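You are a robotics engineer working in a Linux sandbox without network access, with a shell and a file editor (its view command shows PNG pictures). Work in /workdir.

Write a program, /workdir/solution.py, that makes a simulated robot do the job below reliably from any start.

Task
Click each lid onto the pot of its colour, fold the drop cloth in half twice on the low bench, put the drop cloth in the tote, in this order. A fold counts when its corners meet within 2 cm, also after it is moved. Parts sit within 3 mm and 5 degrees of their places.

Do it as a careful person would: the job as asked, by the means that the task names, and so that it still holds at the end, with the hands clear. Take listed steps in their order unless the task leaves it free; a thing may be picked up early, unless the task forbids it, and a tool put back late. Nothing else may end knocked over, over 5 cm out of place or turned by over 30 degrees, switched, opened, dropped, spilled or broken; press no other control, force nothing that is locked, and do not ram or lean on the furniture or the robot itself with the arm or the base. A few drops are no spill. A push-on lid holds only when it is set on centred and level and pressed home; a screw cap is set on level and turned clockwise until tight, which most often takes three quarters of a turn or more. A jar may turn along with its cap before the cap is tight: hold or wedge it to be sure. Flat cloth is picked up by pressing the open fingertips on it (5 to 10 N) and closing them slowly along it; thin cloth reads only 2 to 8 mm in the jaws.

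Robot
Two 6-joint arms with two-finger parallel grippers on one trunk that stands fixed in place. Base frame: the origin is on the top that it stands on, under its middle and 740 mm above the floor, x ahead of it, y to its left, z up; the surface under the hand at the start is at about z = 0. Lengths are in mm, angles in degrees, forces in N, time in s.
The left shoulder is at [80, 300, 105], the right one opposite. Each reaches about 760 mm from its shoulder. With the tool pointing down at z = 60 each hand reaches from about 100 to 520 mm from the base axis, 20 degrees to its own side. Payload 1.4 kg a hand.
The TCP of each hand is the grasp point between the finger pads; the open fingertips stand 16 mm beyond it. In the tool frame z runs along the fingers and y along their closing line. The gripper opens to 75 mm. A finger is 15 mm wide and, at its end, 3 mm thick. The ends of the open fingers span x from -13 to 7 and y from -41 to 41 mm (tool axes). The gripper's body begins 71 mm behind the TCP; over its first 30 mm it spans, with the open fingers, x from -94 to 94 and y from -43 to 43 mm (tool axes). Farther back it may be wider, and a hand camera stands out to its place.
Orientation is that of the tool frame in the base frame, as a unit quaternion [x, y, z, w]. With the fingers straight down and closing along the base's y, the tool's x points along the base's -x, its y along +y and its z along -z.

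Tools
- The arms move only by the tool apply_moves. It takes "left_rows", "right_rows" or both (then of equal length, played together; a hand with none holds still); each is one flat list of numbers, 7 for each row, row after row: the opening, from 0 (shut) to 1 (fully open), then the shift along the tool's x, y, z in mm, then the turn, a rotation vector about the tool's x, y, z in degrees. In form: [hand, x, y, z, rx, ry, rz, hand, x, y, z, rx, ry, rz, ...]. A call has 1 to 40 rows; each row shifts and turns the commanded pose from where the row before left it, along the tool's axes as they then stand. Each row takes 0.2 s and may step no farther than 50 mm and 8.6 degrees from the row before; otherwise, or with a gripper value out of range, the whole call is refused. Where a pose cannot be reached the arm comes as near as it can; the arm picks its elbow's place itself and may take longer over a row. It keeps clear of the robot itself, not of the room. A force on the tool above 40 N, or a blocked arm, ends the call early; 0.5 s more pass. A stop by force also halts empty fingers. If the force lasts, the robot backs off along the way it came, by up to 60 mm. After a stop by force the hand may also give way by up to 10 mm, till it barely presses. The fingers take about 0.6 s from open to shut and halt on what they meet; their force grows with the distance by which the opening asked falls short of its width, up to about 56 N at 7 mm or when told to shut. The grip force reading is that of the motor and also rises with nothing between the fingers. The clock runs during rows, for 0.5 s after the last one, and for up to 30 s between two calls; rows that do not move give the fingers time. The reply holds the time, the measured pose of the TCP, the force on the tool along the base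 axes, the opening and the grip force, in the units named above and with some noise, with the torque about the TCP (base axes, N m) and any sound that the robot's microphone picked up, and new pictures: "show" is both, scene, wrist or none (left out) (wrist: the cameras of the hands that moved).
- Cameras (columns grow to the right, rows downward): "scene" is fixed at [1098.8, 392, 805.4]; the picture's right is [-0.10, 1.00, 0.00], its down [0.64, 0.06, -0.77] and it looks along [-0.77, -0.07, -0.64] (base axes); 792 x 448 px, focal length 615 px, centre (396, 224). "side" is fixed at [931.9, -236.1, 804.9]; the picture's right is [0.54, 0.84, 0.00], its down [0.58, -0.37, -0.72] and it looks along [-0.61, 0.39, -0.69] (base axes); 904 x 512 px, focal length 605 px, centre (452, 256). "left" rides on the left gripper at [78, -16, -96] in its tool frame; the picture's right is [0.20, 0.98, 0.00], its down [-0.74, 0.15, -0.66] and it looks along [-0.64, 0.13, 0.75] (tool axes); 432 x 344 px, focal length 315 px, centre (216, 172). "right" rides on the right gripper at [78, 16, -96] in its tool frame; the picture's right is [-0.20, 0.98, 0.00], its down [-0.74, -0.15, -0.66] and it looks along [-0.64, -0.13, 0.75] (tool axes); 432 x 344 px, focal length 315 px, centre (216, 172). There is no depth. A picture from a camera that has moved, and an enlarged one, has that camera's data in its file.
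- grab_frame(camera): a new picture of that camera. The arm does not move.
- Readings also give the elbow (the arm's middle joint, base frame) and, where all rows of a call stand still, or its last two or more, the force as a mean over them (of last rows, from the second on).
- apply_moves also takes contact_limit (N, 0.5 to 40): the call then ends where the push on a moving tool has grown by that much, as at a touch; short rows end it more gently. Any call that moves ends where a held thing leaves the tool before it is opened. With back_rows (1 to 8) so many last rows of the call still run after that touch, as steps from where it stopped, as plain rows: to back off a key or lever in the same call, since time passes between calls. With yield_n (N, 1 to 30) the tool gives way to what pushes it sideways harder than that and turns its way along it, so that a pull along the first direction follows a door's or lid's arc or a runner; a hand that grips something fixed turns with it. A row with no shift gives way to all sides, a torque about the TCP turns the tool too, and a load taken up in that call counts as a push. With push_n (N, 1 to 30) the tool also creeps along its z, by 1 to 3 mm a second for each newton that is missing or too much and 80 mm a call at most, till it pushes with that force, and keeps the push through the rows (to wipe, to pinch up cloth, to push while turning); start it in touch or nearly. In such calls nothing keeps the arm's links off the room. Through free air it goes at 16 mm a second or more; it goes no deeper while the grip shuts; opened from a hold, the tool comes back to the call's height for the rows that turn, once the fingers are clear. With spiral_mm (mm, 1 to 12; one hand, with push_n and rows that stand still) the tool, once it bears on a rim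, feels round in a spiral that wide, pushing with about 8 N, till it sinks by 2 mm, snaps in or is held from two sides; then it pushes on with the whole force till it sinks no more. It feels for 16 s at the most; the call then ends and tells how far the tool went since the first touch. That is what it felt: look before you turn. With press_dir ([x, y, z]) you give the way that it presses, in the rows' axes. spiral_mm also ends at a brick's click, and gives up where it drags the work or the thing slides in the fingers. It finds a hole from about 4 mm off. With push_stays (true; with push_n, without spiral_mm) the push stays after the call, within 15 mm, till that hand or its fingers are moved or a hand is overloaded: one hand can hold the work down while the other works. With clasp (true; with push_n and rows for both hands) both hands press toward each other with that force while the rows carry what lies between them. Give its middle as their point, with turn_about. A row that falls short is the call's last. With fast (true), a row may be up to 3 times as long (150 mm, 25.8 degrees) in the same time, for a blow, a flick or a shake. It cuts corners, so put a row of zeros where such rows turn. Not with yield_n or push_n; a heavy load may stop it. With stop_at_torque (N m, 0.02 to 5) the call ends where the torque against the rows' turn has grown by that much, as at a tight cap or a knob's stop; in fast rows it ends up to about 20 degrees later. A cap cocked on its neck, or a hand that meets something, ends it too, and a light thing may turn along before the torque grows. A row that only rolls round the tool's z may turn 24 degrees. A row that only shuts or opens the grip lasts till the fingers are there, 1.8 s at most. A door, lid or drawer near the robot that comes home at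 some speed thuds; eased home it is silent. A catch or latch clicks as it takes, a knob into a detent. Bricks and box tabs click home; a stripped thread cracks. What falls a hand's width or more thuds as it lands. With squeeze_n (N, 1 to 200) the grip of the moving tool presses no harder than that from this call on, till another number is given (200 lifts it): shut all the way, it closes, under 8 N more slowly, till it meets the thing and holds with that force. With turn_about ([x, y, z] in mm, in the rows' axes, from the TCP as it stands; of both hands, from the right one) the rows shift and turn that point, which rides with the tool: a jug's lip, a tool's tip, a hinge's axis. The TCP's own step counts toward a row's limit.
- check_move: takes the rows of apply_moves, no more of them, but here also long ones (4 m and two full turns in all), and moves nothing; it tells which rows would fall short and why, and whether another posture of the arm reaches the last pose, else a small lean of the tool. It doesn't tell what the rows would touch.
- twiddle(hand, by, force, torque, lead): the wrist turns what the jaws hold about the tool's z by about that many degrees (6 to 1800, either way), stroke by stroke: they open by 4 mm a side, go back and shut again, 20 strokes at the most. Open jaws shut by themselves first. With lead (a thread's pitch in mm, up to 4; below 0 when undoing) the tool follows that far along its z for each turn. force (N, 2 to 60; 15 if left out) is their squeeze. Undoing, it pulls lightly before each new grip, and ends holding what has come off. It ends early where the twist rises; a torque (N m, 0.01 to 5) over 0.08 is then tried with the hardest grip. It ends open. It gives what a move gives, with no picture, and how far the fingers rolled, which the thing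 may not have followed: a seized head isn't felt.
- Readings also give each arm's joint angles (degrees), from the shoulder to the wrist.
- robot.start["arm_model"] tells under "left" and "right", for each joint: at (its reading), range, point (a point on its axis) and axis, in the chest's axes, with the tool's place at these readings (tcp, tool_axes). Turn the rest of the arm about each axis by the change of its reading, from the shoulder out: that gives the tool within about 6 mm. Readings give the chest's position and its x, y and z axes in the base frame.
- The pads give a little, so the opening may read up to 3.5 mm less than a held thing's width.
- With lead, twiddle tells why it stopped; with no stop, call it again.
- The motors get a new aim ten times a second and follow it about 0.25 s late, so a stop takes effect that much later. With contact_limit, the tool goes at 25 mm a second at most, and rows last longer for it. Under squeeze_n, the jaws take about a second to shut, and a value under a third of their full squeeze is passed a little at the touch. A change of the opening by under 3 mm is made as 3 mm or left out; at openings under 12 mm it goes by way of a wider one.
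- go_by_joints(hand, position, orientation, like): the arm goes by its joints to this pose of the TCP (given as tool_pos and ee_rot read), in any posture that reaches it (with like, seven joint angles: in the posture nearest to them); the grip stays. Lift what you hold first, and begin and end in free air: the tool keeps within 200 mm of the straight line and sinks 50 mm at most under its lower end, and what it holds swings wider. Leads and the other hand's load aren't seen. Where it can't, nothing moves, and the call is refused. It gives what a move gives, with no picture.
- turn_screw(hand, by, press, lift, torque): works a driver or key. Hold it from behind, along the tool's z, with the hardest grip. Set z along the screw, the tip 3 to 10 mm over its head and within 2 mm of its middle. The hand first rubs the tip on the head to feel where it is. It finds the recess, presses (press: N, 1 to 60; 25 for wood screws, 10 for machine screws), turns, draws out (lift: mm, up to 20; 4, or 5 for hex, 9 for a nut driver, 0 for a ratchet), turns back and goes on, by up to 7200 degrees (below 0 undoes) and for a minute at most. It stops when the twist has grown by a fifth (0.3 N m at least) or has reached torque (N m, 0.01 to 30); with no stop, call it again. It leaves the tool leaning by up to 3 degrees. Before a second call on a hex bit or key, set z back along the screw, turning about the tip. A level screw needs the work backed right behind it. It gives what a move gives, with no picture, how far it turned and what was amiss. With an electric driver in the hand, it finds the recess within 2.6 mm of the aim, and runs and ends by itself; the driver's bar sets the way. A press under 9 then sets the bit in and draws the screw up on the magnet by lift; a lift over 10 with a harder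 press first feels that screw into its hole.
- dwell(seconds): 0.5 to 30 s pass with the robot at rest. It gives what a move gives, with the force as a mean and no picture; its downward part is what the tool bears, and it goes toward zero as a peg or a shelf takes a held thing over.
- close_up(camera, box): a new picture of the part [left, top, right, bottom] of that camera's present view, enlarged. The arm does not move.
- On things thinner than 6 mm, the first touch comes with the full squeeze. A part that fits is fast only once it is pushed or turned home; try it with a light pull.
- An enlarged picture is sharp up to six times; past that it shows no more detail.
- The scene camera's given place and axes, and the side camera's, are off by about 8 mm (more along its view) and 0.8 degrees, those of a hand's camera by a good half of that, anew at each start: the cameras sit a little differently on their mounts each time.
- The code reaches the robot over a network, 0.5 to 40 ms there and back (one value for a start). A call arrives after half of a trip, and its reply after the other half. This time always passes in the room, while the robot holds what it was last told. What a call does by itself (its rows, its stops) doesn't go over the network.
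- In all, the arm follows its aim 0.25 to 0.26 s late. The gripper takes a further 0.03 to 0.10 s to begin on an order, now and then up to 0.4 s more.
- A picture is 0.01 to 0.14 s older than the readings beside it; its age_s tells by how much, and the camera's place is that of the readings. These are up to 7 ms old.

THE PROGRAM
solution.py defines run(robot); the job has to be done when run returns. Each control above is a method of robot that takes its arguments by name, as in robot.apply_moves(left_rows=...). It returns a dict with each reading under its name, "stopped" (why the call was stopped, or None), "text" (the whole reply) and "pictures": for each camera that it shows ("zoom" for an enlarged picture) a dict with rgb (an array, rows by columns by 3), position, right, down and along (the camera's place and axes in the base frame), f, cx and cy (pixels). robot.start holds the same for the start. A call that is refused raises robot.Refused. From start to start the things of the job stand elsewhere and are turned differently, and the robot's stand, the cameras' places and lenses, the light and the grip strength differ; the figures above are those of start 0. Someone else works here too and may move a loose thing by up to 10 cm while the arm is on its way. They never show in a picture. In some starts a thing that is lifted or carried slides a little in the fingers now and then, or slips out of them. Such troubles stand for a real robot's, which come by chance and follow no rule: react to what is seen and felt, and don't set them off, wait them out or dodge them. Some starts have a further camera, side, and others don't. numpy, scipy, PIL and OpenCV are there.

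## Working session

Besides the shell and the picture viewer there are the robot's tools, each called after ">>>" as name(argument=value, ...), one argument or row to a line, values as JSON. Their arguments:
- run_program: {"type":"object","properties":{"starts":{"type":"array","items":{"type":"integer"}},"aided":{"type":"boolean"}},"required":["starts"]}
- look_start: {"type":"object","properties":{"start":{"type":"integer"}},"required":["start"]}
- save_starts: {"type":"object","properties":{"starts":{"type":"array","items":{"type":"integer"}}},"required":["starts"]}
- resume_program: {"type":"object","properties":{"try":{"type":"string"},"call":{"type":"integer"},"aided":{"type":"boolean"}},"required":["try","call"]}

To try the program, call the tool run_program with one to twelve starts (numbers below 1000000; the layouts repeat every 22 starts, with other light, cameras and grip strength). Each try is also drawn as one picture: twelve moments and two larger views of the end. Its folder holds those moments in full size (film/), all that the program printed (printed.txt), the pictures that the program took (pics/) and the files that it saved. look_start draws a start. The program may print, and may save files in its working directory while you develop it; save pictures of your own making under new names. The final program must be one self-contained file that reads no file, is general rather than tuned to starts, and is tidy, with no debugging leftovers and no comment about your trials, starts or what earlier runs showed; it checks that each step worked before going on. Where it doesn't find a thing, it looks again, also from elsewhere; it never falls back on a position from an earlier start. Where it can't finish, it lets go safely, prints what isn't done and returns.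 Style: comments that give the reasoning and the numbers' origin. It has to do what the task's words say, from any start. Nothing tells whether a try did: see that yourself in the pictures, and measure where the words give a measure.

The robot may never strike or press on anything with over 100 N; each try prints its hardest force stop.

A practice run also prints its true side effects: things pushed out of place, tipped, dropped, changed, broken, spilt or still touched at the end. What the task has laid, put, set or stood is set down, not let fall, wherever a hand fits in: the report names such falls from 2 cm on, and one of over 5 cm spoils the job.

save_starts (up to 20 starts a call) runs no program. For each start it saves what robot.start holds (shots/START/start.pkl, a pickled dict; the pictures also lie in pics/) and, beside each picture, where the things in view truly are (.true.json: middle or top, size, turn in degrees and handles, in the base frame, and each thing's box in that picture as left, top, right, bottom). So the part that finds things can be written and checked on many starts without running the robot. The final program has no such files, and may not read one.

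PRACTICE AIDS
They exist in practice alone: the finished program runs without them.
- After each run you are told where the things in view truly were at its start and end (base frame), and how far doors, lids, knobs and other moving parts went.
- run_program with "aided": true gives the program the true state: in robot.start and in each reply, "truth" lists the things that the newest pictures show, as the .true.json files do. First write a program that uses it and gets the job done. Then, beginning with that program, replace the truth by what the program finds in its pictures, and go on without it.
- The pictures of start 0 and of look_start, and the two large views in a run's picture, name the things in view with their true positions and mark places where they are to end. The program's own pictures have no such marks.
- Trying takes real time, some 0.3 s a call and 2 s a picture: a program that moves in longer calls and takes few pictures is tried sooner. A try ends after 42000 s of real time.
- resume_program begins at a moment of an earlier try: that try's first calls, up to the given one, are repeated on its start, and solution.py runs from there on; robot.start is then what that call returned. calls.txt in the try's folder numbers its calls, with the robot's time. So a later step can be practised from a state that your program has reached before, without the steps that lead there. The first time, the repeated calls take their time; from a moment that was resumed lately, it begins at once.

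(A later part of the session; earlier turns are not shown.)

```bash
cd /workdir; for s in 16 17; do echo "=== $s"; grep -nE "TROUBLE|^.{0,12}##|laid|landed|behind|gap |saved|strain|fit |lower " runs/079_start$s/notes.txt | grep -v "carry" | cut -c1-260; done
```

```text
=== 16
75:258: ## end t=371 [[317, 274, 1], [364, 186, 1], [297, 28, 11], [497, 91, 16]] sides [ 99 171 209 257] [('l', 2, 18, 2.3, 'N')]
85:278: ## tail 442 t=407 [[289, -27, 28], [362, 177, 1], [351, 233, 348], [346, 170, 54]] sides [218 351 300 206] [('l', 2, 15, 2.1, 'N'), ('r', 0, 31, 2.3, 'N')]
99:291: ## span 569 t=434 [[358, -70, 541], [497, 95, 323], [378, 459, 527], [470, 299, 310]] sides [306 433 284 449] [('l', 2, 10, 1.8, 'N'), ('r', 0, 21, 2.3, 'N')]
102:294: ## hang t=439 [[205, -13, 326], [240, 226, 83], [204, 527, 378], [228, 418, 112]] sides [342 422 288 481] [('l', 2, 11, 1.8, 'N'), ('r', 0, 26, 2.3, 'N')]
105:298: ## flaps t=445 [[430, -3, 145], [306, 216, 1], [500, 533, 118], [336, 402, 1]] sides [289 389 240 439] [('l', 2, 20, 1.8, 'N'), ('r', 0, 27, 2.3, 'N')]
112:311: landed [-18.6 -11.7   1. ] True
123:321: ## span 314 t=489 [[368, -4, 532], [380, 281, 534], [305, 241, 75], [406, 78, 138]] sides [285 466 201 404] [('l', 1, 4, 0.9, 'F'), ('r', 0, 20, 2.3, 'N')]
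126:324: ## hang t=494 [[205, -80, 536], [318, 215, 536], [285, 186, 70], [299, 2, 144]] sides [315 468 198 411] [('l', 1, 3, 0.9, 'F'), ('r', 0, 21, 2.3, 'N')]
129:328: ## flaps t=501 [[559, -197, 130], [574, 118, 58], [344, 174, 2], [450, -57, 1]] sides [323 243 254 219] [('l', 1, 9, 0.9, 'F'), ('r', 0, 26, 2.3, 'N')]
136:341: landed [-60.6 -37.    1. ] True
154:358: ## span 591 t=557 [[370, -42, 530], [477, 157, 410], [391, 520, 524], [378, 332, 320]] sides [255 390 277 428] [('l', 2, 8, 2.3, 'F'), ('r', 0, 20, 2.3, 'N')]
157:361: ## hang t=563 [[286, -275, 456], [376, -122, 251], [298, 250, 267], [349, -17, 110]] sides [271 380 313 436] [('l', 2, 13, 2.1, 'F'), ('r', 0, 23, 2.3, 'N')]
160:365: ## flaps t=568 [[557, -287, 123], [602, -109, 1], [528, 246, 90], [484, -10, 1]] sides [220 373 274 311] [('l', 2, 21, 2.1, 'F'), ('r', 0, 25, 2.1, 'N')]
167:382: TROUBLE no corner of the cloth lies flat
168:384: ## trouble t=592 [[566, -277, 45], [607, -100, 1], [529, 248, 89], [482, -9, 1]] sides [186 367 275 284] [('l', 2, 21, 2.1, 'F')]
179:403: ## tail 446 t=636 [[230, -2, 1], [329, 161, 1], [358, 232, 353], [362, 263, 73]] sides [190 360 281 304] [('l', 2, 13, 2.1, 'F'), ('r', 0, 19, 2.3, 'r')]
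194:417: ## span 587 t=665 [[378, -60, 533], [409, 94, 347], [381, 479, 538], [473, 313, 332]] sides [243 430 280 434] [('l', 2, 6, 2.1, 'F'), ('r', 0, 12, 2.3, 'r')]
197:420: ## hang t=670 [[306, -266, 433], [345, -190, 200], [299, 249, 267], [329, 2, 93]] sides [248 446 303 433] [('l', 2, 13, 2.1, 'F'), ('r', 0, 9, 2.3, 'r')]
200:424: ## flaps t=676 [[561, -288, 96], [495, -131, 55], [528, 245, 88], [410, 38, 1]] sides [175 378 253 371] [('l', 2, 19, 2.1, 'F'), ('r', 0, 15, 2.3, 'r')]
207:438: landed [-7.5 37.3  1. ] True
218:448: ## span 315 t=722 [[338, 23, 91], [389, 361, 129], [375, 280, 531], [373, -8, 542]] sides [343 410 288 453] [('l', 2, 8, 2.1, 'F'), ('r', 3, 8, 1.8, 'F')]
220:451: ## hang t=727 [[195, 168, 2], [388, 429, 61], [291, 377, 470], [160, 117, 467]] sides [329 423 291 469] [('l', 2, 8, 2.1, 'F'), ('r', 3, 8, 1.6, 'F')]
224:456: ## half t=737 [[236, 127, 2], [486, 359, 1], [595, 216, 218], [452, -55, 204]] sides [341 281 306 347] [('l', 2, 15, 2.1, 'F'), ('r', 3, 16, 1.6, 'F')]
225:456: fit 12.86 2 [225.6 129.8   0. ] [1.2 2.2 0. ] -36.00
226:456: laid [-27.2   7.2] [58.4 56.6] sags [30. 30.]
227:456: TROUBLE the right arm cannot reach
228:458: ## trouble t=737 [[236, 127, 2], [486, 359, 1], [595, 216, 218], [452, -55, 204]] sides [341 281 306 347] [('l', 2, 15, 2.1, 'F'), ('r', 3, 16, 1.6, 'F')]
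241:479: ## tail 409 t=788 [[367, 75, 1], [269, 71, 0], [440, -79, 18], [434, -84, 349]] sides [ 98 228 331 388] [('l', 1, 13, 2.5, 'r'), ('r', 3, 9, 1.6, 'F')]
253:490: ## span 500 t=812 [[441, 410, 490], [398, 412, 497], [506, 122, 286], [370, -60, 542]] sides [ 43 374 342 478] [('l', 1, 27, 2.5, 'r'), ('r', 3, 6, 0.7, 'F')]
256:493: ## hang t=817 [[343, 491, 298], [289, 480, 326], [307, 228, 43], [214, 20, 299]] sides [ 61 379 342 488] [('l', 1, 26, 2.5, 'r'), ('r', 3, 11, 0.7, 'F')]
259:497: ## flaps t=823 [[632, 419, 2], [557, 433, 43], [348, 244, 1], [437, -11, 115]] sides [ 86 284 293 485] [('l', 1, 21, 2.5, 'r'), ('r', 3, 12, 0.7, 'F')]
267:517: TROUBLE no corner of the cloth lies flat
268:519: ## trouble t=856 [[639, 394, 1], [613, 463, 5], [350, 240, 1], [438, -13, 114]] sides [ 73 344 290 467] [('r', 3, 12, 0.7, 'F')]
279:539: ## tail 450 t=898 [[341, -7, 3], [257, 196, 5], [393, -123, 19], [433, -87, 350]] sides [219 347 335 367] [('l', 1, 9, 2.5, 'r'), ('r', 3, 9, 0.7, 'F')]
293:552: ## span 589 t=926 [[385, 348, 291], [389, 491, 539], [439, 152, 287], [383, -67, 544]] sides [286 425 342 486] [('l', 1, 12, 2.5, 'r'), ('r', 3, 5, 0.7, 'F')]
296:555: ## hang t=932 [[196, 469, 124], [197, 578, 387], [229, 292, 92], [190, 20, 315]] sides [284 412 353 487] [('l', 1, 11, 2.5, 'r'), ('r', 3, 9, 0.7, 'F')]
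299:559: ## flaps t=937 [[331, 451, 7], [503, 577, 123], [314, 289, 3], [417, 25, 126]] sides [242 364 308 450] [('l', 1, 17, 2.5, 'r'), ('r', 3, 10, 0.7, 'F')]
306:572: landed [ 6.4 45.   1. ] True
318:583: ## span 330 t=986 [[436, 71, 64], [368, 366, 114], [375, 295, 526], [378, 10, 530]] sides [306 418 285 473] [('l', 2, 8, 1.8, 'F'), ('r', 3, 3, 0.7, 'F')]
320:586: ## hang t=990 [[230, 115, 13], [352, 427, 49], [291, 374, 473], [161, 115, 476]] sides [336 431 289 468] [('l', 2, 9, 1.8, 'F'), ('r', 3, 4, 0.7, 'F')]
324:591: ## half t=1001 [[290, 103, 1], [435, 396, 1], [593, 213, 219], [452, -52, 201]] sides [326 325 300 300] [('l', 2, 16, 1.8, 'F'), ('r', 3, 13, 0.7, 'F')]
325:591: fit 11.57 8 [195.2 145.6   0. ] [10.2  9.2  0. ] -41.00
326:591: laid [-61.5   1.5] [56.8 50.7] sags [30. 30.]
327:591: TROUBLE the right arm cannot reach
328:593: ## trouble t=1001 [[290, 103, 1], [435, 396, 1], [593, 213, 219], [452, -52, 201]] sides [326 325 300 300] [('l', 2, 16, 1.8, 'F'), ('r', 3, 13, 0.7, 'F')]
340:625: ## end t=1067 [[284, 114, 1], [441, 386, 7], [567, 184, 27], [375, 30, 12]] sides [314 238 246 124] [('l', 1, 18, 2.3, 'N')]
350:643: ## tail 433 t=1104 [[387, 202, 48], [364, 241, 348], [300, 264, 4], [337, -27, 8]] sides [303 350 293 237] [('l', 1, 10, 2.3, 'N'), ('r', 3, 66, 2.3, 'r')]
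359:651: ## span 453 t=1123 [[414, 154, 311], [372, 364, 523], [471, -13, 334], [430, -86, 511]] sides [301 433 195 312] [('l', 1, 4, 2.3, 'N'), ('r', 3, 60, 2.5, 'r')]
362:654: ## hang t=1129 [[226, 318, 74], [262, 462, 330], [206, 147, 30], [230, 48, 211]] sides [295 438 207 302] [('l', 1, 5, 2.3, 'N'), ('r', 3, 68, 2.5, 'r')]
365:658: ## flaps t=1134 [[316, 300, 1], [540, 413, 65], [247, 143, 3], [434, 13, 19]] sides [258 403 228 310] [('l', 1, 14, 2.3, 'N'), ('r', 3, 68, 2.5, 'r')]
372:671: landed [ -66.9 -143.8    1. ] True
382:680: ## span 279 t=1176 [[465, 118, 285], [372, 44, 152], [379, 246, 519], [404, -18, 502]] sides [178 418 265 263] [('l', 2, 10, 1.8, 'F'), ('r', 3, 46, 2.3, 'r')]
385:683: ## hang t=1181 [[322, 59, 314], [277, 17, 161], [278, 182, 547], [231, -91, 500]] sides [164 419 280 255] [('l', 2, 9, 1.8, 'F'), ('r', 3, 48, 2.3, 'r')]
388:687: ## flaps t=1188 [[560, -72, 1], [434, -77, 1], [569, 73, 72], [585, -216, 32]] sides [126 213 292 149] [('l', 2, 21, 1.8, 'F'), ('r', 3, 68, 2.3, 'r')]
395:704: TROUBLE no corner of the cloth lies flat
396:706: ## trouble t=1214 [[560, -72, 1], [434, -77, 1], [573, 58, 4], [584, -219, 30]] sides [126 193 278 151] [('r', 3, 68, 2.3, 'r')]
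402:730: TROUBLE no end of the cloth is to be had
403:732: ## trouble t=1256 [[559, -73, 1], [434, -77, 1], [576, 60, 2], [548, -73, 28]] sides [125 197 138  29] []
407:753: TROUBLE no end of the cloth is to be had
408:755: ## trouble t=1291 [[559, -73, 1], [434, -77, 1], [576, 60, 2], [548, -73, 28]] sides [125 197 138  29] []
412:776: TROUBLE no end of the cloth is to be had
413:778: ## trouble t=1326 [[559, -73, 1], [434, -77, 1], [576, 60, 2], [548, -73, 28]] sides [125 197 138  29] []
417:799: TROUBLE no end of the cloth is to be had
418:801: ## trouble t=1361 [[559, -73, 1], [434, -77, 1], [576, 60, 2], [548, -73, 28]] sides [125 197 138  29] []
422:822: TROUBLE no end of the cloth is to be had
423:824: ## trouble t=1396 [[559, -73, 1], [434, -77, 1], [576, 60, 2], [548, -73, 28]] sides [125 197 138  29] []
430:856: ## end t=1447 [[558, -75, 1], [441, -65, 1], [559, 57, 3], [541, -78, 32]] sides [117 169 139  35] [('l', 1, 53, 2.1, 'r')]
440:875: ## tail 439 t=1486 [[324, 179, 1], [405, 274, 185], [382, 192, 1], [203, -36, 1]] sides [222 202 289 246] [('l', 1, 113, 1.6, 'r'), ('r', 3, 8, 2.8, 'r')]
451:885: ## span 489 t=1508 [[472, 247, 244], [414, 429, 437], [437, 133, 335], [390, -42, 537]] sides [271 313 271 419] [('l', 1, 118, 1.6, 'r'), ('r', 3, 16, 2.8, 'r')]
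454:888: ## hang t=1513 [[290, 406, 12], [268, 518, 237], [277, 268, 92], [221, 46, 278]] sides [252 289 294 452] [('l', 1, 118, 1.6, 'r'), ('r', 3, 10, 2.8, 'r')]
457:892: ## flaps t=1519 [[286, 390, 1], [589, 450, 3], [351, 239, 5], [437, 6, 90]] sides [308 318 262 422] [('l', 1, 65, 1.6, 'r'), ('r', 3, 11, 2.8, 'r')]
465:912: TROUBLE no corner of the cloth lies flat
466:914: ## trouble t=1550 [[287, 391, 1], [594, 451, 6], [348, 237, 4], [439, 5, 89]] sides [312 326 263 424] [('r', 3, 10, 2.8, 'r')]
476:942: ## end t=1599 [[301, 387, 1], [587, 457, 1], [347, 237, 5], [433, -5, 1]] sides [294 325 256 413] [('l', 0, 7, 2.5, 'N')]
486:960: ## tail 396 t=1637 [[367, 235, 342], [323, 221, 59], [270, 25, 1], [316, 188, 17]] sides [286 211 170 332] [('l', 0, 5, 2.3, 'N'), ('r', 2, 35, 6.0, 'r')]
497:970: ## span 458 t=1658 [[398, 377, 523], [526, 244, 297], [387, -33, 510], [372, -33, 431]] sides [291 376  80 420] [('l', 0, 9, 2.3, 'N'), ('r', 2, 34, 6.0, 'r')]
500:973: ## hang t=1664 [[291, 473, 330], [279, 420, 39], [203, 34, 250], [241, 118, 142]] sides [296 446 142 404] [('l', 0, 6, 2.3, 'N'), ('r', 2, 30, 5.8, 'r')]
503:977: ## flaps t=1669 [[558, 422, 49], [319, 392, 13], [414, -1, 71], [372, 85, 1]] sides [243 408 118 387] [('l', 0, 5, 2.3, 'N'), ('r', 2, 32, 6.0, 'r')]
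510:994: TROUBLE no corner of the cloth lies flat
511:996: ## trouble t=1694 [[565, 435, 3], [321, 390, 13], [414, 0, 70], [367, 81, 1]] sides [248 404 116 405] [('r', 2, 32, 6.0, 'r')]
=== 17
59:207: ## end t=312 [[297, 402, 3], [343, 276, 1], [306, 159, 17], [469, 260, 1]] sides [134 123 192 223] [('l', 2, 23, 1.9, 'N')]
69:226: ## tail 450 t=349 [[288, 54, 17], [412, 248, 1], [400, 337, 368], [514, 320, 90]] sides [230 377 300 356] [('l', 2, 21, 1.9, 'N'), ('r', 0, 16, 2.2, 'N')]
83:239: ## span 579 t=374 [[366, -67, 552], [412, 83, 322], [372, 472, 542], [379, 337, 311]] sides [278 448 267 470] [('l', 2, 18, 1.9, 'N'), ('r', 0, 17, 2.2, 'N')]
86:242: ## hang t=407 [[184, -1, 316], [235, 223, 88], [187, 544, 396], [189, 458, 127]] sides [323 447 282 496] [('l', 2, 17, 1.9, 'N'), ('r', 0, 16, 2.2, 'N')]
89:246: ## flaps t=413 [[415, 9, 134], [300, 228, 3], [486, 548, 124], [328, 439, 1]] sides [279 389 227 458] [('l', 2, 18, 1.9, 'N'), ('r', 0, 16, 2.2, 'N')]
96:259: landed [0.7 4.8 1. ] True
108:272: ## span 302 t=457 [[160, -6, 538], [258, 258, 561], [263, 269, 103], [165, -27, 139]] sides [282 458 313 399] [('l', 1, 12, 1.1, 'F'), ('r', 0, 20, 2.2, 'N')]
111:275: ## hang t=462 [[189, -40, 549], [339, 215, 538], [299, 195, 85], [177, -23, 154]] sides [296 455 259 395] [('l', 1, 4, 1.1, 'F'), ('r', 0, 16, 2.2, 'N')]
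114:279: ## flaps t=470 [[528, -207, 65], [524, 101, 48], [421, 192, 4], [259, -20, 60]] sides [308 144 272 327] [('l', 1, 9, 1.1, 'F'), ('r', 0, 14, 2.2, 'N')]
121:292: landed [-19.6  12.3   1. ] True
140:311: ## span 585 t=528 [[244, -47, 560], [335, 108, 398], [300, 499, 549], [263, 324, 334]] sides [241 420 279 434] [('l', 2, 15, 2.2, 'F'), ('r', 0, 18, 2.2, 'N')]
143:314: ## hang t=534 [[193, -131, 460], [313, -31, 253], [282, 388, 272], [273, 134, 110]] sides [259 420 301 446] [('l', 2, 18, 2.2, 'F'), ('r', 0, 18, 2.2, 'N')]
146:318: ## flaps t=540 [[533, -181, 121], [527, -26, 2], [532, 352, 88], [390, 156, 2]] sides [195 387 256 384] [('l', 2, 21, 2.2, 'F'), ('r', 0, 14, 2.2, 'N')]
153:331: landed [35.7 38.4  1. ] True
165:343: ## span 320 t=586 [[292, 63, 91], [345, 346, 163], [251, 287, 550], [258, -8, 555]] sides [296 402 295 470] [('l', 2, 19, 1.9, 'F'), ('r', 3, 8, 0.7, 'F')]
167:346: ## hang t=591 [[167, 253, 1], [335, 458, 73], [230, 441, 472], [142, 164, 465]] sides [274 412 290 473] [('l', 2, 17, 1.9, 'F'), ('r', 3, 10, 0.7, 'F')]
171:351: ## half t=601 [[194, 245, 1], [409, 363, 1], [561, 344, 216], [473, 40, 192]] sides [245 263 317 395] [('l', 2, 17, 1.9, 'F'), ('r', 3, 15, 0.7, 'F')]
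172:351: fit 11.97 10 [140.4 203.8   0. ] [11.7 15.3  0. ] -35.40
173:351: laid [-102.3  -14.7] [48.5 36.6] sags [30. 30.]
174:351: TROUBLE the right arm cannot reach
175:353: ## trouble t=601 [[194, 245, 1], [409, 363, 1], [561, 344, 216], [473, 40, 192]] sides [245 263 317 395] [('l', 2, 17, 1.9, 'F'), ('r', 3, 15, 0.7, 'F')]
188:375: ## tail 450 t=651 [[330, 175, 20], [271, 161, 9], [440, 71, 29], [489, 49, 349]] sides [ 61 192 324 386] [('l', 1, 17, 3.0, 'r'), ('r', 3, 8, 0.7, 'F')]
202:388: ## span 588 t=681 [[390, 358, 325], [367, 485, 576], [503, 162, 326], [377, -67, 532]] sides [282 430 332 472] [('l', 1, 14, 2.6, 'r'), ('r', 3, 7, 0.7, 'F')]
205:391: ## hang t=686 [[177, 443, 145], [193, 564, 398], [203, 268, 85], [181, 5, 312]] sides [280 430 348 468] [('l', 1, 14, 2.2, 'r'), ('r', 3, 11, 0.7, 'F')]
208:395: ## flaps t=692 [[329, 438, 1], [496, 562, 117], [281, 262, 6], [407, 6, 122]] sides [238 385 308 455] [('l', 1, 13, 2.6, 'r'), ('r', 3, 12, 0.7, 'F')]
215:409: landed [-24.7  37.    1. ] True
227:421: ## span 335 t=745 [[257, -18, 106], [302, 293, 130], [248, 279, 562], [253, -8, 554]] sides [315 435 287 448] [('l', 2, 24, 1.9, 'F'), ('r', 3, 10, 0.7, 'F')]
229:424: ## hang t=750 [[140, 187, 7], [303, 461, 41], [237, 444, 476], [143, 169, 459]] sides [320 440 291 452] [('l', 2, 15, 1.5, 'F'), ('r', 3, 10, 0.7, 'F')]
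233:429: ## half t=760 [[185, 181, 1], [365, 442, 1], [567, 332, 233], [471, 38, 194]] sides [317 326 311 373] [('l', 2, 16, 1.5, 'F'), ('r', 3, 14, 0.7, 'F')]
234:429: fit 13.26 7 [161.1 182.4   0. ] [13.9 23.3  0. ] -31.43
235:429: laid [-75.5 -10.2] [35.4 28.9] sags [30. 30.]
236:429: TROUBLE the right arm cannot reach
237:431: ## trouble t=760 [[185, 181, 1], [365, 442, 1], [567, 332, 233], [471, 38, 194]] sides [317 326 311 373] [('l', 2, 16, 1.5, 'F'), ('r', 3, 14, 0.7, 'F')]
250:457: ## tail 450 t=816 [[407, 130, 4], [178, 180, 0], [566, 59, 23], [490, 47, 347]] sides [234 407 333 362] [('l', 1, 18, 6.7, 'r'), ('r', 3, 7, 0.7, 'F')]
262:468: ## span 532 t=842 [[427, 388, 422], [396, 444, 557], [315, 144, 282], [375, -61, 523]] sides [149 414 322 463] [('l', 1, 22, 3.3, 'r'), ('r', 3, 5, 0.7, 'F')]
265:471: ## hang t=847 [[296, 509, 243], [249, 550, 377], [246, 303, 87], [224, 49, 306]] sides [147 380 336 469] [('l', 1, 21, 3.3, 'r'), ('r', 3, 10, 0.7, 'F')]
268:475: ## flaps t=854 [[512, 487, 62], [546, 543, 106], [333, 270, 9], [453, 43, 116]] sides [ 78 359 278 451] [('l', 1, 15, 3.0, 'r'), ('r', 3, 10, 0.7, 'F')]
275:489: landed [-15.6  -7.7   1. ] True
287:501: ## span 339 t=906 [[212, 16, 107], [264, 318, 144], [250, 300, 567], [255, 1, 542]] sides [308 423 300 437] [('l', 2, 19, 1.5, 'F'), ('r', 3, 9, 0.7, 'F')]
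289:504: ## hang t=911 [[115, 166, 25], [273, 436, 41], [235, 443, 473], [142, 165, 463]] sides [313 433 293 438] [('l', 2, 14, 1.5, 'F'), ('r', 3, 8, 0.7, 'F')]
293:509: ## half t=921 [[195, 127, 1], [330, 406, 1], [561, 336, 223], [472, 43, 200]] sides [309 327 307 351] [('l', 2, 16, 1.5, 'F'), ('r', 3, 12, 0.7, 'F')]
294:509: fit 16.03 3 [194.6 150.3   0. ] [2.3 2.8 0. ] -19.33
297:512: lower left [303.9 461.7   1. ] []
298:513: lower right [194.6 150.3   1. ] []
300:515: lower left [303.9 461.7   1. ] []
301:516: lower right [194.6 150.3   1. ] []
303:518: lower left [303.9 461.7   1. ] []
304:519: lower right [194.6 150.3   1. ] [Corner([173.9 139.7] in 23 angle 92 straight 1.00 hems [12.5  9.8])]
305:519: laid [-33.1 -36.9] [16.7 16.7] sags [30. 30.]
308:523: ## hang t=950 [[105, 173, 41], [261, 441, 65], [247, 431, 496], [137, 155, 479]] sides [311 431 297 439] [('l', 2, 14, 1.5, 'F'), ('r', 3, 8, 0.7, 'F')]
312:528: ## half t=960 [[236, 91, 1], [364, 369, 2], [556, 322, 248], [467, 31, 235]] sides [306 315 304 334] [('l', 2, 16, 1.5, 'F'), ('r', 3, 9, 0.7, 'F')]
313:528: fit 15.45 1 [237.3 110.    0. ] [0. 0. 0.] -18.00
316:531: lower left [339.2 423.8   1. ] []
317:532: lower right [237.3 110.    1. ] []
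319:534: lower left [339.2 423.8   1. ] []
320:535: lower right [237.3 110.    1. ] [Corner([237.2  94.2] in 26 angle 93 straight 1.00 hems [12.4  9.7])]
322:537: lower left [339.2 423.8   1. ] []
323:538: lower right [237.3 110.    1. ] [Corner([238.1  93.9] in 27 angle 93 straight 0.96 hems [12.8  8.2])]
324:538: laid [20.8  9.2] [-6.6 -6.8] sags [5.2 2.3]
327:542: ## hang t=988 [[178, 173, 12], [258, 472, 59], [242, 438, 490], [139, 160, 468]] sides [313 432 297 457] [('l', 2, 13, 1.5, 'F'), ('r', 3, 8, 0.7, 'F')]
331:547: ## half t=998 [[213, 139, 1], [360, 409, 2], [562, 328, 243], [469, 32, 213]] sides [307 324 311 349] [('l', 2, 15, 1.5, 'F'), ('r', 3, 12, 0.7, 'F')]
332:547: fit 13.92 6 [203.9 148.1   0. ] [ 8.4 16.9  0. ] -23.00
335:550: lower left [332.8 451.8   1. ] []
336:551: lower right [203.9 148.1   1. ] []
338:553: lower left [332.8 451.8   1. ] []
339:554: lower right [203.9 148.1   1. ] [Corner([213.4 143. ] in 22 angle 92 straight 1.00 hems [10.9  9. ])]
341:556: lower left [332.8 451.8   1. ] []
342:557: lower right [203.9 148.1   1. ] [Corner([213.  142.1] in 22 angle 92 straight 1.00 hems [11.3  7. ])]
343:557: laid [-23.6  -6.4] [17.8 17.3] sags [20.8  9.2]
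346:561: ## hang t=1026 [[146, 154, 27], [266, 442, 61], [250, 427, 493], [134, 143, 484]] sides [313 432 306 457] [('l', 2, 13, 1.5, 'F'), ('r', 3, 7, 0.7, 'F')]
350:566: ## half t=1036 [[236, 82, 1], [361, 364, 1], [553, 311, 245], [462, 19, 240]] sides [308 314 305 334] [('l', 2, 14, 1.5, 'F'), ('r', 3, 10, 0.7, 'F')]
351:566: fit 17.04 3 [237.9  96.5   0. ] [3.5 3.5 0. ] -17.33
354:569: lower left [336.3 411.5   1. ] []
355:570: lower right [237.9  96.5   1. ] []
357:572: lower left [336.3 411.5   1. ] []
358:573: lower right [237.9  96.5   1. ] [Corner([237.   85.5] in 26 angle 92 straight 1.00 hems [13.   8.1])]
360:575: lower left [336.3 411.5   1. ] []
361:576: lower right [237.9  96.5   1. ] [Corner([238.6  84.9] in 27 angle 93 straight 0.96 hems [12.6  9.2])]
362:576: laid [26.  10.7] [-19.  -19.4] sags [3.  4.5]
365:580: ## hang t=1063 [[193, 180, 5], [261, 478, 58], [239, 437, 489], [138, 162, 463]] sides [310 433 294 461] [('l', 2, 14, 1.5, 'F'), ('r', 3, 7, 0.7, 'F')]
369:585: ## half t=1073 [[214, 148, 1], [362, 418, 2], [561, 328, 237], [471, 36, 212]] sides [307 320 306 350] [('l', 2, 14, 1.5, 'F'), ('r', 3, 11, 0.7, 'F')]
370:585: fit 11.39 41 [195.2 134.9   0. ] [12.9 25.8  0. ] -23.71
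373:588: lower left [327.9 437.    1. ] []
374:589: lower right [195.2 134.9   1. ] [Corner([212.  154.9] in 20 angle 92 straight 1.00 hems [9.2 9.5])]
376:591: lower left [327.9 437.    1. ] []
377:592: lower right [195.2 134.9   1. ] [Corner([212.  156.5] in 19 angle 92 straight 1.00 hems [5.4 8.3])]
379:594: lower left [327.9 437.    1. ] []
380:595: lower right [195.2 134.9   1. ] [Corner([205.4 160. ] in 18 angle 93 straight 1.00 hems [4.2 8.4])]
381:595: laid [-27.3  -5.9] [2.4 1.7] sags [22.5 12.5]
384:599: ## hang t=1100 [[190, 159, 33], [253, 458, 68], [237, 433, 499], [140, 156, 490]] sides [307 432 293 459] [('l', 2, 14, 1.5, 'F'), ('r', 3, 6, 0.7, 'F')]
388:604: ## half t=1110 [[253, 81, 1], [362, 370, 1], [559, 325, 241], [469, 35, 236]] sides [308 313 303 322] [('l', 2, 14, 1.5, 'F'), ('r', 3, 9, 0.7, 'F')]
389:604: fit 17.02 3 [256.   93.2   0. ] [3.1 2.  0. ] -13.33
392:607: lower left [332.1 414.3   1. ] []
393:608: lower right [256.   93.2   1. ] []
395:610: lower left [332.1 414.3   1. ] []
396:611: lower right [256.   93.2   1. ] [Corner([254.   84.5] in 28 angle 91 straight 1.00 hems [12.   9.5])]
398:613: lower left [332.1 414.3   1. ] []
399:614: lower right [256.   93.2   1. ] [Corner([255.6  84.5] in 29 angle 92 straight 1.00 hems [11.2  8.7])]
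400:614: laid [44.2  5.8] [-15.9 -18.2] sags [2.1 8. ]
403:618: ## hang t=1137 [[170, 224, 1], [251, 505, 70], [237, 444, 495], [145, 174, 455]] sides [300 429 288 457] [('l', 2, 13, 1.5, 'F'), ('r', 3, 6, 0.7, 'F')]
407:623: ## half t=1147 [[215, 146, 1], [348, 422, 1], [565, 342, 231], [474, 49, 212]] sides [306 326 307 347] [('l', 2, 14, 1.5, 'F'), ('r', 3, 11, 0.7, 'F')]
408:623: fit 12.37 8 [209.5 154.9   0. ] [ 5.8 15.1  0. ] -20.25
411:626: lower left [323.7 464.5   1. ] []
412:627: lower right [209.5 154.9   1. ] []
414:629: lower left [323.7 464.5   1. ] []
415:630: lower right [209.5 154.9   1. ] [Corner([214.7 149.8] in 23 angle 91 straight 1.00 hems [11.3  9.2])]
417:632: lower left [323.7 464.5   1. ] []
418:633: lower right [209.5 154.9   1. ] [Corner([211.7 150.9] in 23 angle 92 straight 1.00 hems [10.6  7.4])]
419:633: laid [-20.7 -19.3] [26.1 26.1] sags [35.2 12.4]
430:643: ## span 339 t=1192 [[395, -23, 92], [393, 283, 107], [371, 296, 536], [379, -5, 547]] sides [306 429 301 455] [('l', 2, 13, 1.5, 'N'), ('r', 3, 4, 0.7, 'F')]
433:646: ## hang t=1197 [[236, 192, 69], [340, 487, 108], [297, 466, 543], [191, 169, 524]] sides [315 437 315 457] [('l', 2, 12, 1.5, 'N'), ('r', 3, 6, 0.7, 'F')]
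436:650: ## flaps t=1204 [[291, 123, 1], [402, 410, 5], [530, 382, 58], [529, 45, 58]] sides [307 141 337 256] [('l', 2, 16, 1.5, 'N'), ('r', 3, 8, 0.7, 'F')]
443:664: landed [ 3.9 -6.   1. ] True
465:686: ## span 586 t=1270 [[256, -16, 544], [252, 144, 331], [311, 522, 548], [293, 318, 323]] sides [266 439 304 402] [('l', 2, 10, 1.5, 'N'), ('r', 0, 15, 2.2, 'F')]
468:689: ## hang t=1277 [[178, -4, 301], [215, 223, 90], [192, 554, 390], [239, 397, 116]] sides [312 447 319 445] [('l', 2, 10, 1.5, 'N'), ('r', 0, 19, 2.2, 'F')]
471:693: ## flaps t=1283 [[403, -2, 119], [319, 213, 1], [487, 552, 120], [367, 383, 1]] sides [259 396 239 404] [('l', 2, 14, 1.5, 'N'), ('r', 0, 20, 2.2, 'F')]
478:710: TROUBLE no corner of the cloth lies flat
479:712: ## trouble t=1310 [[404, -3, 118], [318, 207, 4], [611, 516, 14], [364, 374, 1]] sides [253 425 285 396] [('r', 0, 20, 2.2, 'F')]
490:731: ## tail 450 t=1350 [[488, 48, 330], [492, 2, 95], [283, 284, 25], [496, 81, 11]] sides [239 357 294 320] [('l', 2, 31, 2.6, 'r'), ('r', 0, 16, 2.2, 'F')]
504:744: ## span 568 t=1377 [[375, -63, 528], [468, 115, 333], [371, 456, 530], [443, 291, 336]] sides [279 405 264 408] [('l', 2, 27, 2.6, 'r'), ('r', 0, 12, 2.2, 'F')]
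507:747: ## hang t=1382 [[177, 19, 302], [210, 275, 112], [184, 540, 394], [205, 433, 145]] sides [320 387 271 443] [('l', 2, 26, 2.6, 'r'), ('r', 0, 19, 2.2, 'F')]
510:751: ## flaps t=1388 [[401, 19, 121], [343, 251, 4], [478, 549, 133], [342, 409, 3]] sides [266 351 234 411] [('l', 2, 30, 2.6, 'r'), ('r', 0, 18, 2.2, 'F')]
517:768: TROUBLE no corner of the cloth lies flat
518:770: ## trouble t=1415 [[403, 18, 120], [325, 224, 5], [488, 530, 51], [336, 391, 4]] sides [248 349 211 396] [('r', 0, 19, 2.2, 'F')]
529:789: ## tail 450 t=1456 [[487, 49, 338], [575, 44, 104], [299, 278, 17], [420, 106, 9]] sides [250 372 210 340] [('l', 2, 24, 2.2, 'r'), ('r', 0, 16, 2.2, 'F')]
543:802: ## span 588 t=1486 [[372, -68, 521], [447, 115, 330], [380, 467, 527], [469, 279, 323]] sides [274 408 291 411] [('l', 2, 18, 2.2, 'r'), ('r', 0, 12, 2.2, 'F')]
546:805: ## hang t=1492 [[178, -2, 301], [221, 255, 118], [186, 545, 390], [223, 409, 133]] sides [318 399 293 446] [('l', 2, 18, 2.2, 'r'), ('r', 0, 19, 2.2, 'F')]
549:809: ## flaps t=1497 [[401, -1, 120], [360, 246, 3], [479, 551, 122], [348, 395, 3]] sides [276 348 235 416] [('l', 2, 23, 2.2, 'r'), ('r', 0, 19, 2.2, 'F')]
556:826: TROUBLE no corner of the cloth lies flat
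557:828: ## trouble t=1524 [[403, -1, 119], [350, 231, 4], [486, 519, 42], [349, 384, 4]] sides [264 320 196 405] [('r', 0, 19, 2.2, 'F')]
569:870: ## end t=1604 [[413, 32, 1], [344, 217, 3], [486, 514, 45], [349, 381, 4]] sides [197 331 195 354] [('l', 0, 43, 3.0, 'r')]
579:890: ## tail 412 t=1647 [[388, 318, 255], [376, 371, 17], [319, 38, 1], [328, 300, 9]] sides [244 338 262 253] [('l', 0, 41, 3.0, 'r'), ('r', 2, 25, 4.4, 'r')]
593:905: ## span 495 t=1671 [[231, 351, 568], [174, 251, 290], [195, -46, 539], [183, 130, 382]] sides [300 388 236 292] [('l', 0, 49, 3.0, 'r'), ('r', 2, 18, 4.1, 'r')]
596:908: ## hang t=1678 [[248, 490, 349], [181, 441, 78], [216, 58, 277], [209, 301, 134]] sides [283 433 282 288] [('l', 0, 50, 3.0, 'r'), ('r', 2, 20, 4.1, 'r')]
599:912: ## flaps t=1683 [[518, 485, 95], [309, 422, 26], [441, 63, 96], [380, 284, 13]] sides [228 388 243 257] [('l', 0, 57, 3.0, 'r'), ('r', 2, 23, 4.1, 'r')]
606:929: TROUBLE no corner of the cloth lies flat
607:931: ## trouble t=1711 [[466, 490, 52], [308, 415, 26], [442, 61, 94], [366, 271, 12]] sides [176 384 237 244] [('r', 2, 23, 4.1, 'r')]
```

```bash
cd /workdir; cat exp/util.py; cat build.py; cat dev/ov.sh dev/nt.sh; cat dev/ks.py; ls dev exp
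```

```text
def V(*a): return np.array(a,float)
def truth_corners(m): return np.array([t for t in m.robot.truth if t['name']=='drop cloth'][0]['own_corners'])
def see(m,text):
    if not m.robot.truth: return note('##',text,'t=%.0f'%m.reply['clock'])
    t=[]
    for s in m.fixed_shots():
        keep(m,s,text);t=[t for t in m.robot.truth if t['name']=='drop cloth'] or t
    if not t: note('##',text,'not in view');return
    c=np.array(t[0]['own_corners'])
    note('##',text,'t=%.0f'%m.reply['clock'],c.astype(int).tolist(),'sides',norm(c-np.roll(c,-1,0)).astype(int),[(a.name[0],int(norm(c-a.tip).argmin()),int(norm(c-a.tip).min()),a.opening,'F' if a.hold.fit else 'N' if a.hold.neat else 'r') for a in m.arms if a.hold])
import sys,glob,re
src=''.join(open(f).read() for f in sorted(glob.glob('/workdir/src/[a-y]_*.py')))
open('/workdir/dev/lib.py','w').write(src+'\ndef note(*a): print(*a)\ndef keep(*a): pass\ndef see(*a): pass\ndef save(*a,**k): pass\n')
if len(sys.argv)>1:
    open('/workdir/solution.py','w').write(src+'\n\n'+open('/workdir/dev/devtools.py').read()+'\n\n'+open(sys.argv[1]).read())
else:
    src+=open(glob.glob('/workdir/src/z_*.py')[0]).read()
    open('/workdir/solution.py','w').write(re.sub(r'(?m)^ *(note|keep|see|save)\(.*\n','',src))
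for d in runs/$1_*; do echo "== ${d##*/}: $(grep -E '##|TROUBLE' $d/notes.txt | grep -v -E '## (flaps|trouble|hang|half)' | sed -E 's/^([0-9]+): ## /\1 /; s/ t=[0-9]+ \[\[.*\]\] sides \[[^]]*\]//; s/\(.([lr]).,\s*([0-9]), ([0-9]+), [0-9.]+, .([FNr]).\)/\1\2\4/g; s/[][,]//g; s/: TROUBLE/ !!/' | cut -c1-70 | tr '\n' '|')"; done
# nt.sh RUN regex
for d in /workdir/runs/$1*; do echo "== ${d##*/}"; grep -E "$2" $d/notes.txt | cut -c1-${3:-230}; done
"""ks.py RUN regex cols [width]: kept shots whose 'name tag H|F' matches; fixed ones cropped round the cloth"""
from kept import *
import re
cols=int(sys.argv[3]);W=int(sys.argv[4]) if len(sys.argv)>4 else 1700//cols
ims=[]
for s in shots(sys.argv[1]):
    t='%s %s %s'%(s.name,s.tag,'H' if s.hand else 'F')
    if not re.search(sys.argv[2],t): continue
    im=s.rgb
    if not s.hand and s.corners is not None:
        P=np.vstack([s.corners,[s.middle],2*np.array(s.middle)-s.corners]);u=s.pixel(P);c=(u.min(0)+u.max(0))/2;h=max(np.ptp(u[:,0])/2,np.ptp(u[:,1])/2/.8)+90/s.mm_per_pixel(P.mean(0));k=W/2/h
        im=cv2.warpAffine(im,np.array([[k,0,W/2-k*c[0]],[0,k,W*.4-k*c[1]]]),(W,int(W*.8)),flags=cv2.INTER_CUBIC)
    else: im=cv2.resize(im,(W,int(W*im.shape[0]/im.shape[1])),interpolation=cv2.INTER_AREA)[:int(W*.8)].copy()
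    ims.append(label(im,t[4:-2]))
print(len(ims));sheet(ims,cols,'/workdir/view/a.png')
dev:
__pycache__
an1.py
an10.py
an11.py
an2.py
an3.py
an4.py
an5.py
an6.py
an7.py
an8.py
an9.py
at.py
cam.py
crop.py
cs.pkl
cs.py
d1.py
d2.py
d3.py
dbg.py
devtools.py
folds.pkl
gr.py
kept.py
kin.py
ks.py
land.py
lay.py
layouts.pkl
lib.py
lw.py
ly.py
nt.sh
ov.sh
pics.py
pinches.py
pk.py
pl.py
pl10.py
pl11.py
pl2.py
pl3.py
pl4.py
pl5.py
pl6.py
pl7.py
pl8.py
pl9.py
pnp.pkl
pots0.py
pt.py
replay.py
rob.py
rp.py
sh1.py
t1.py
tc.py
tr.py
two.py
v1.py
v2.py
v3.py
v4.py
v5.py
v6.py
zc.py
zf.py
zh.py
zl.py

exp:
_x.py
c0.py
c1.py
cross.py
e1.py
e2.py
e3.py
e4.py
f1.py
f2.py
f3.py
lab_cross.py
lab_drag.py
lab_flip.py
lab_pinch.py
lab_stow.py
lab_sweep.py
lab_turn.py
lab_twist.py
lab_way.py
sol020.py
util.py
```

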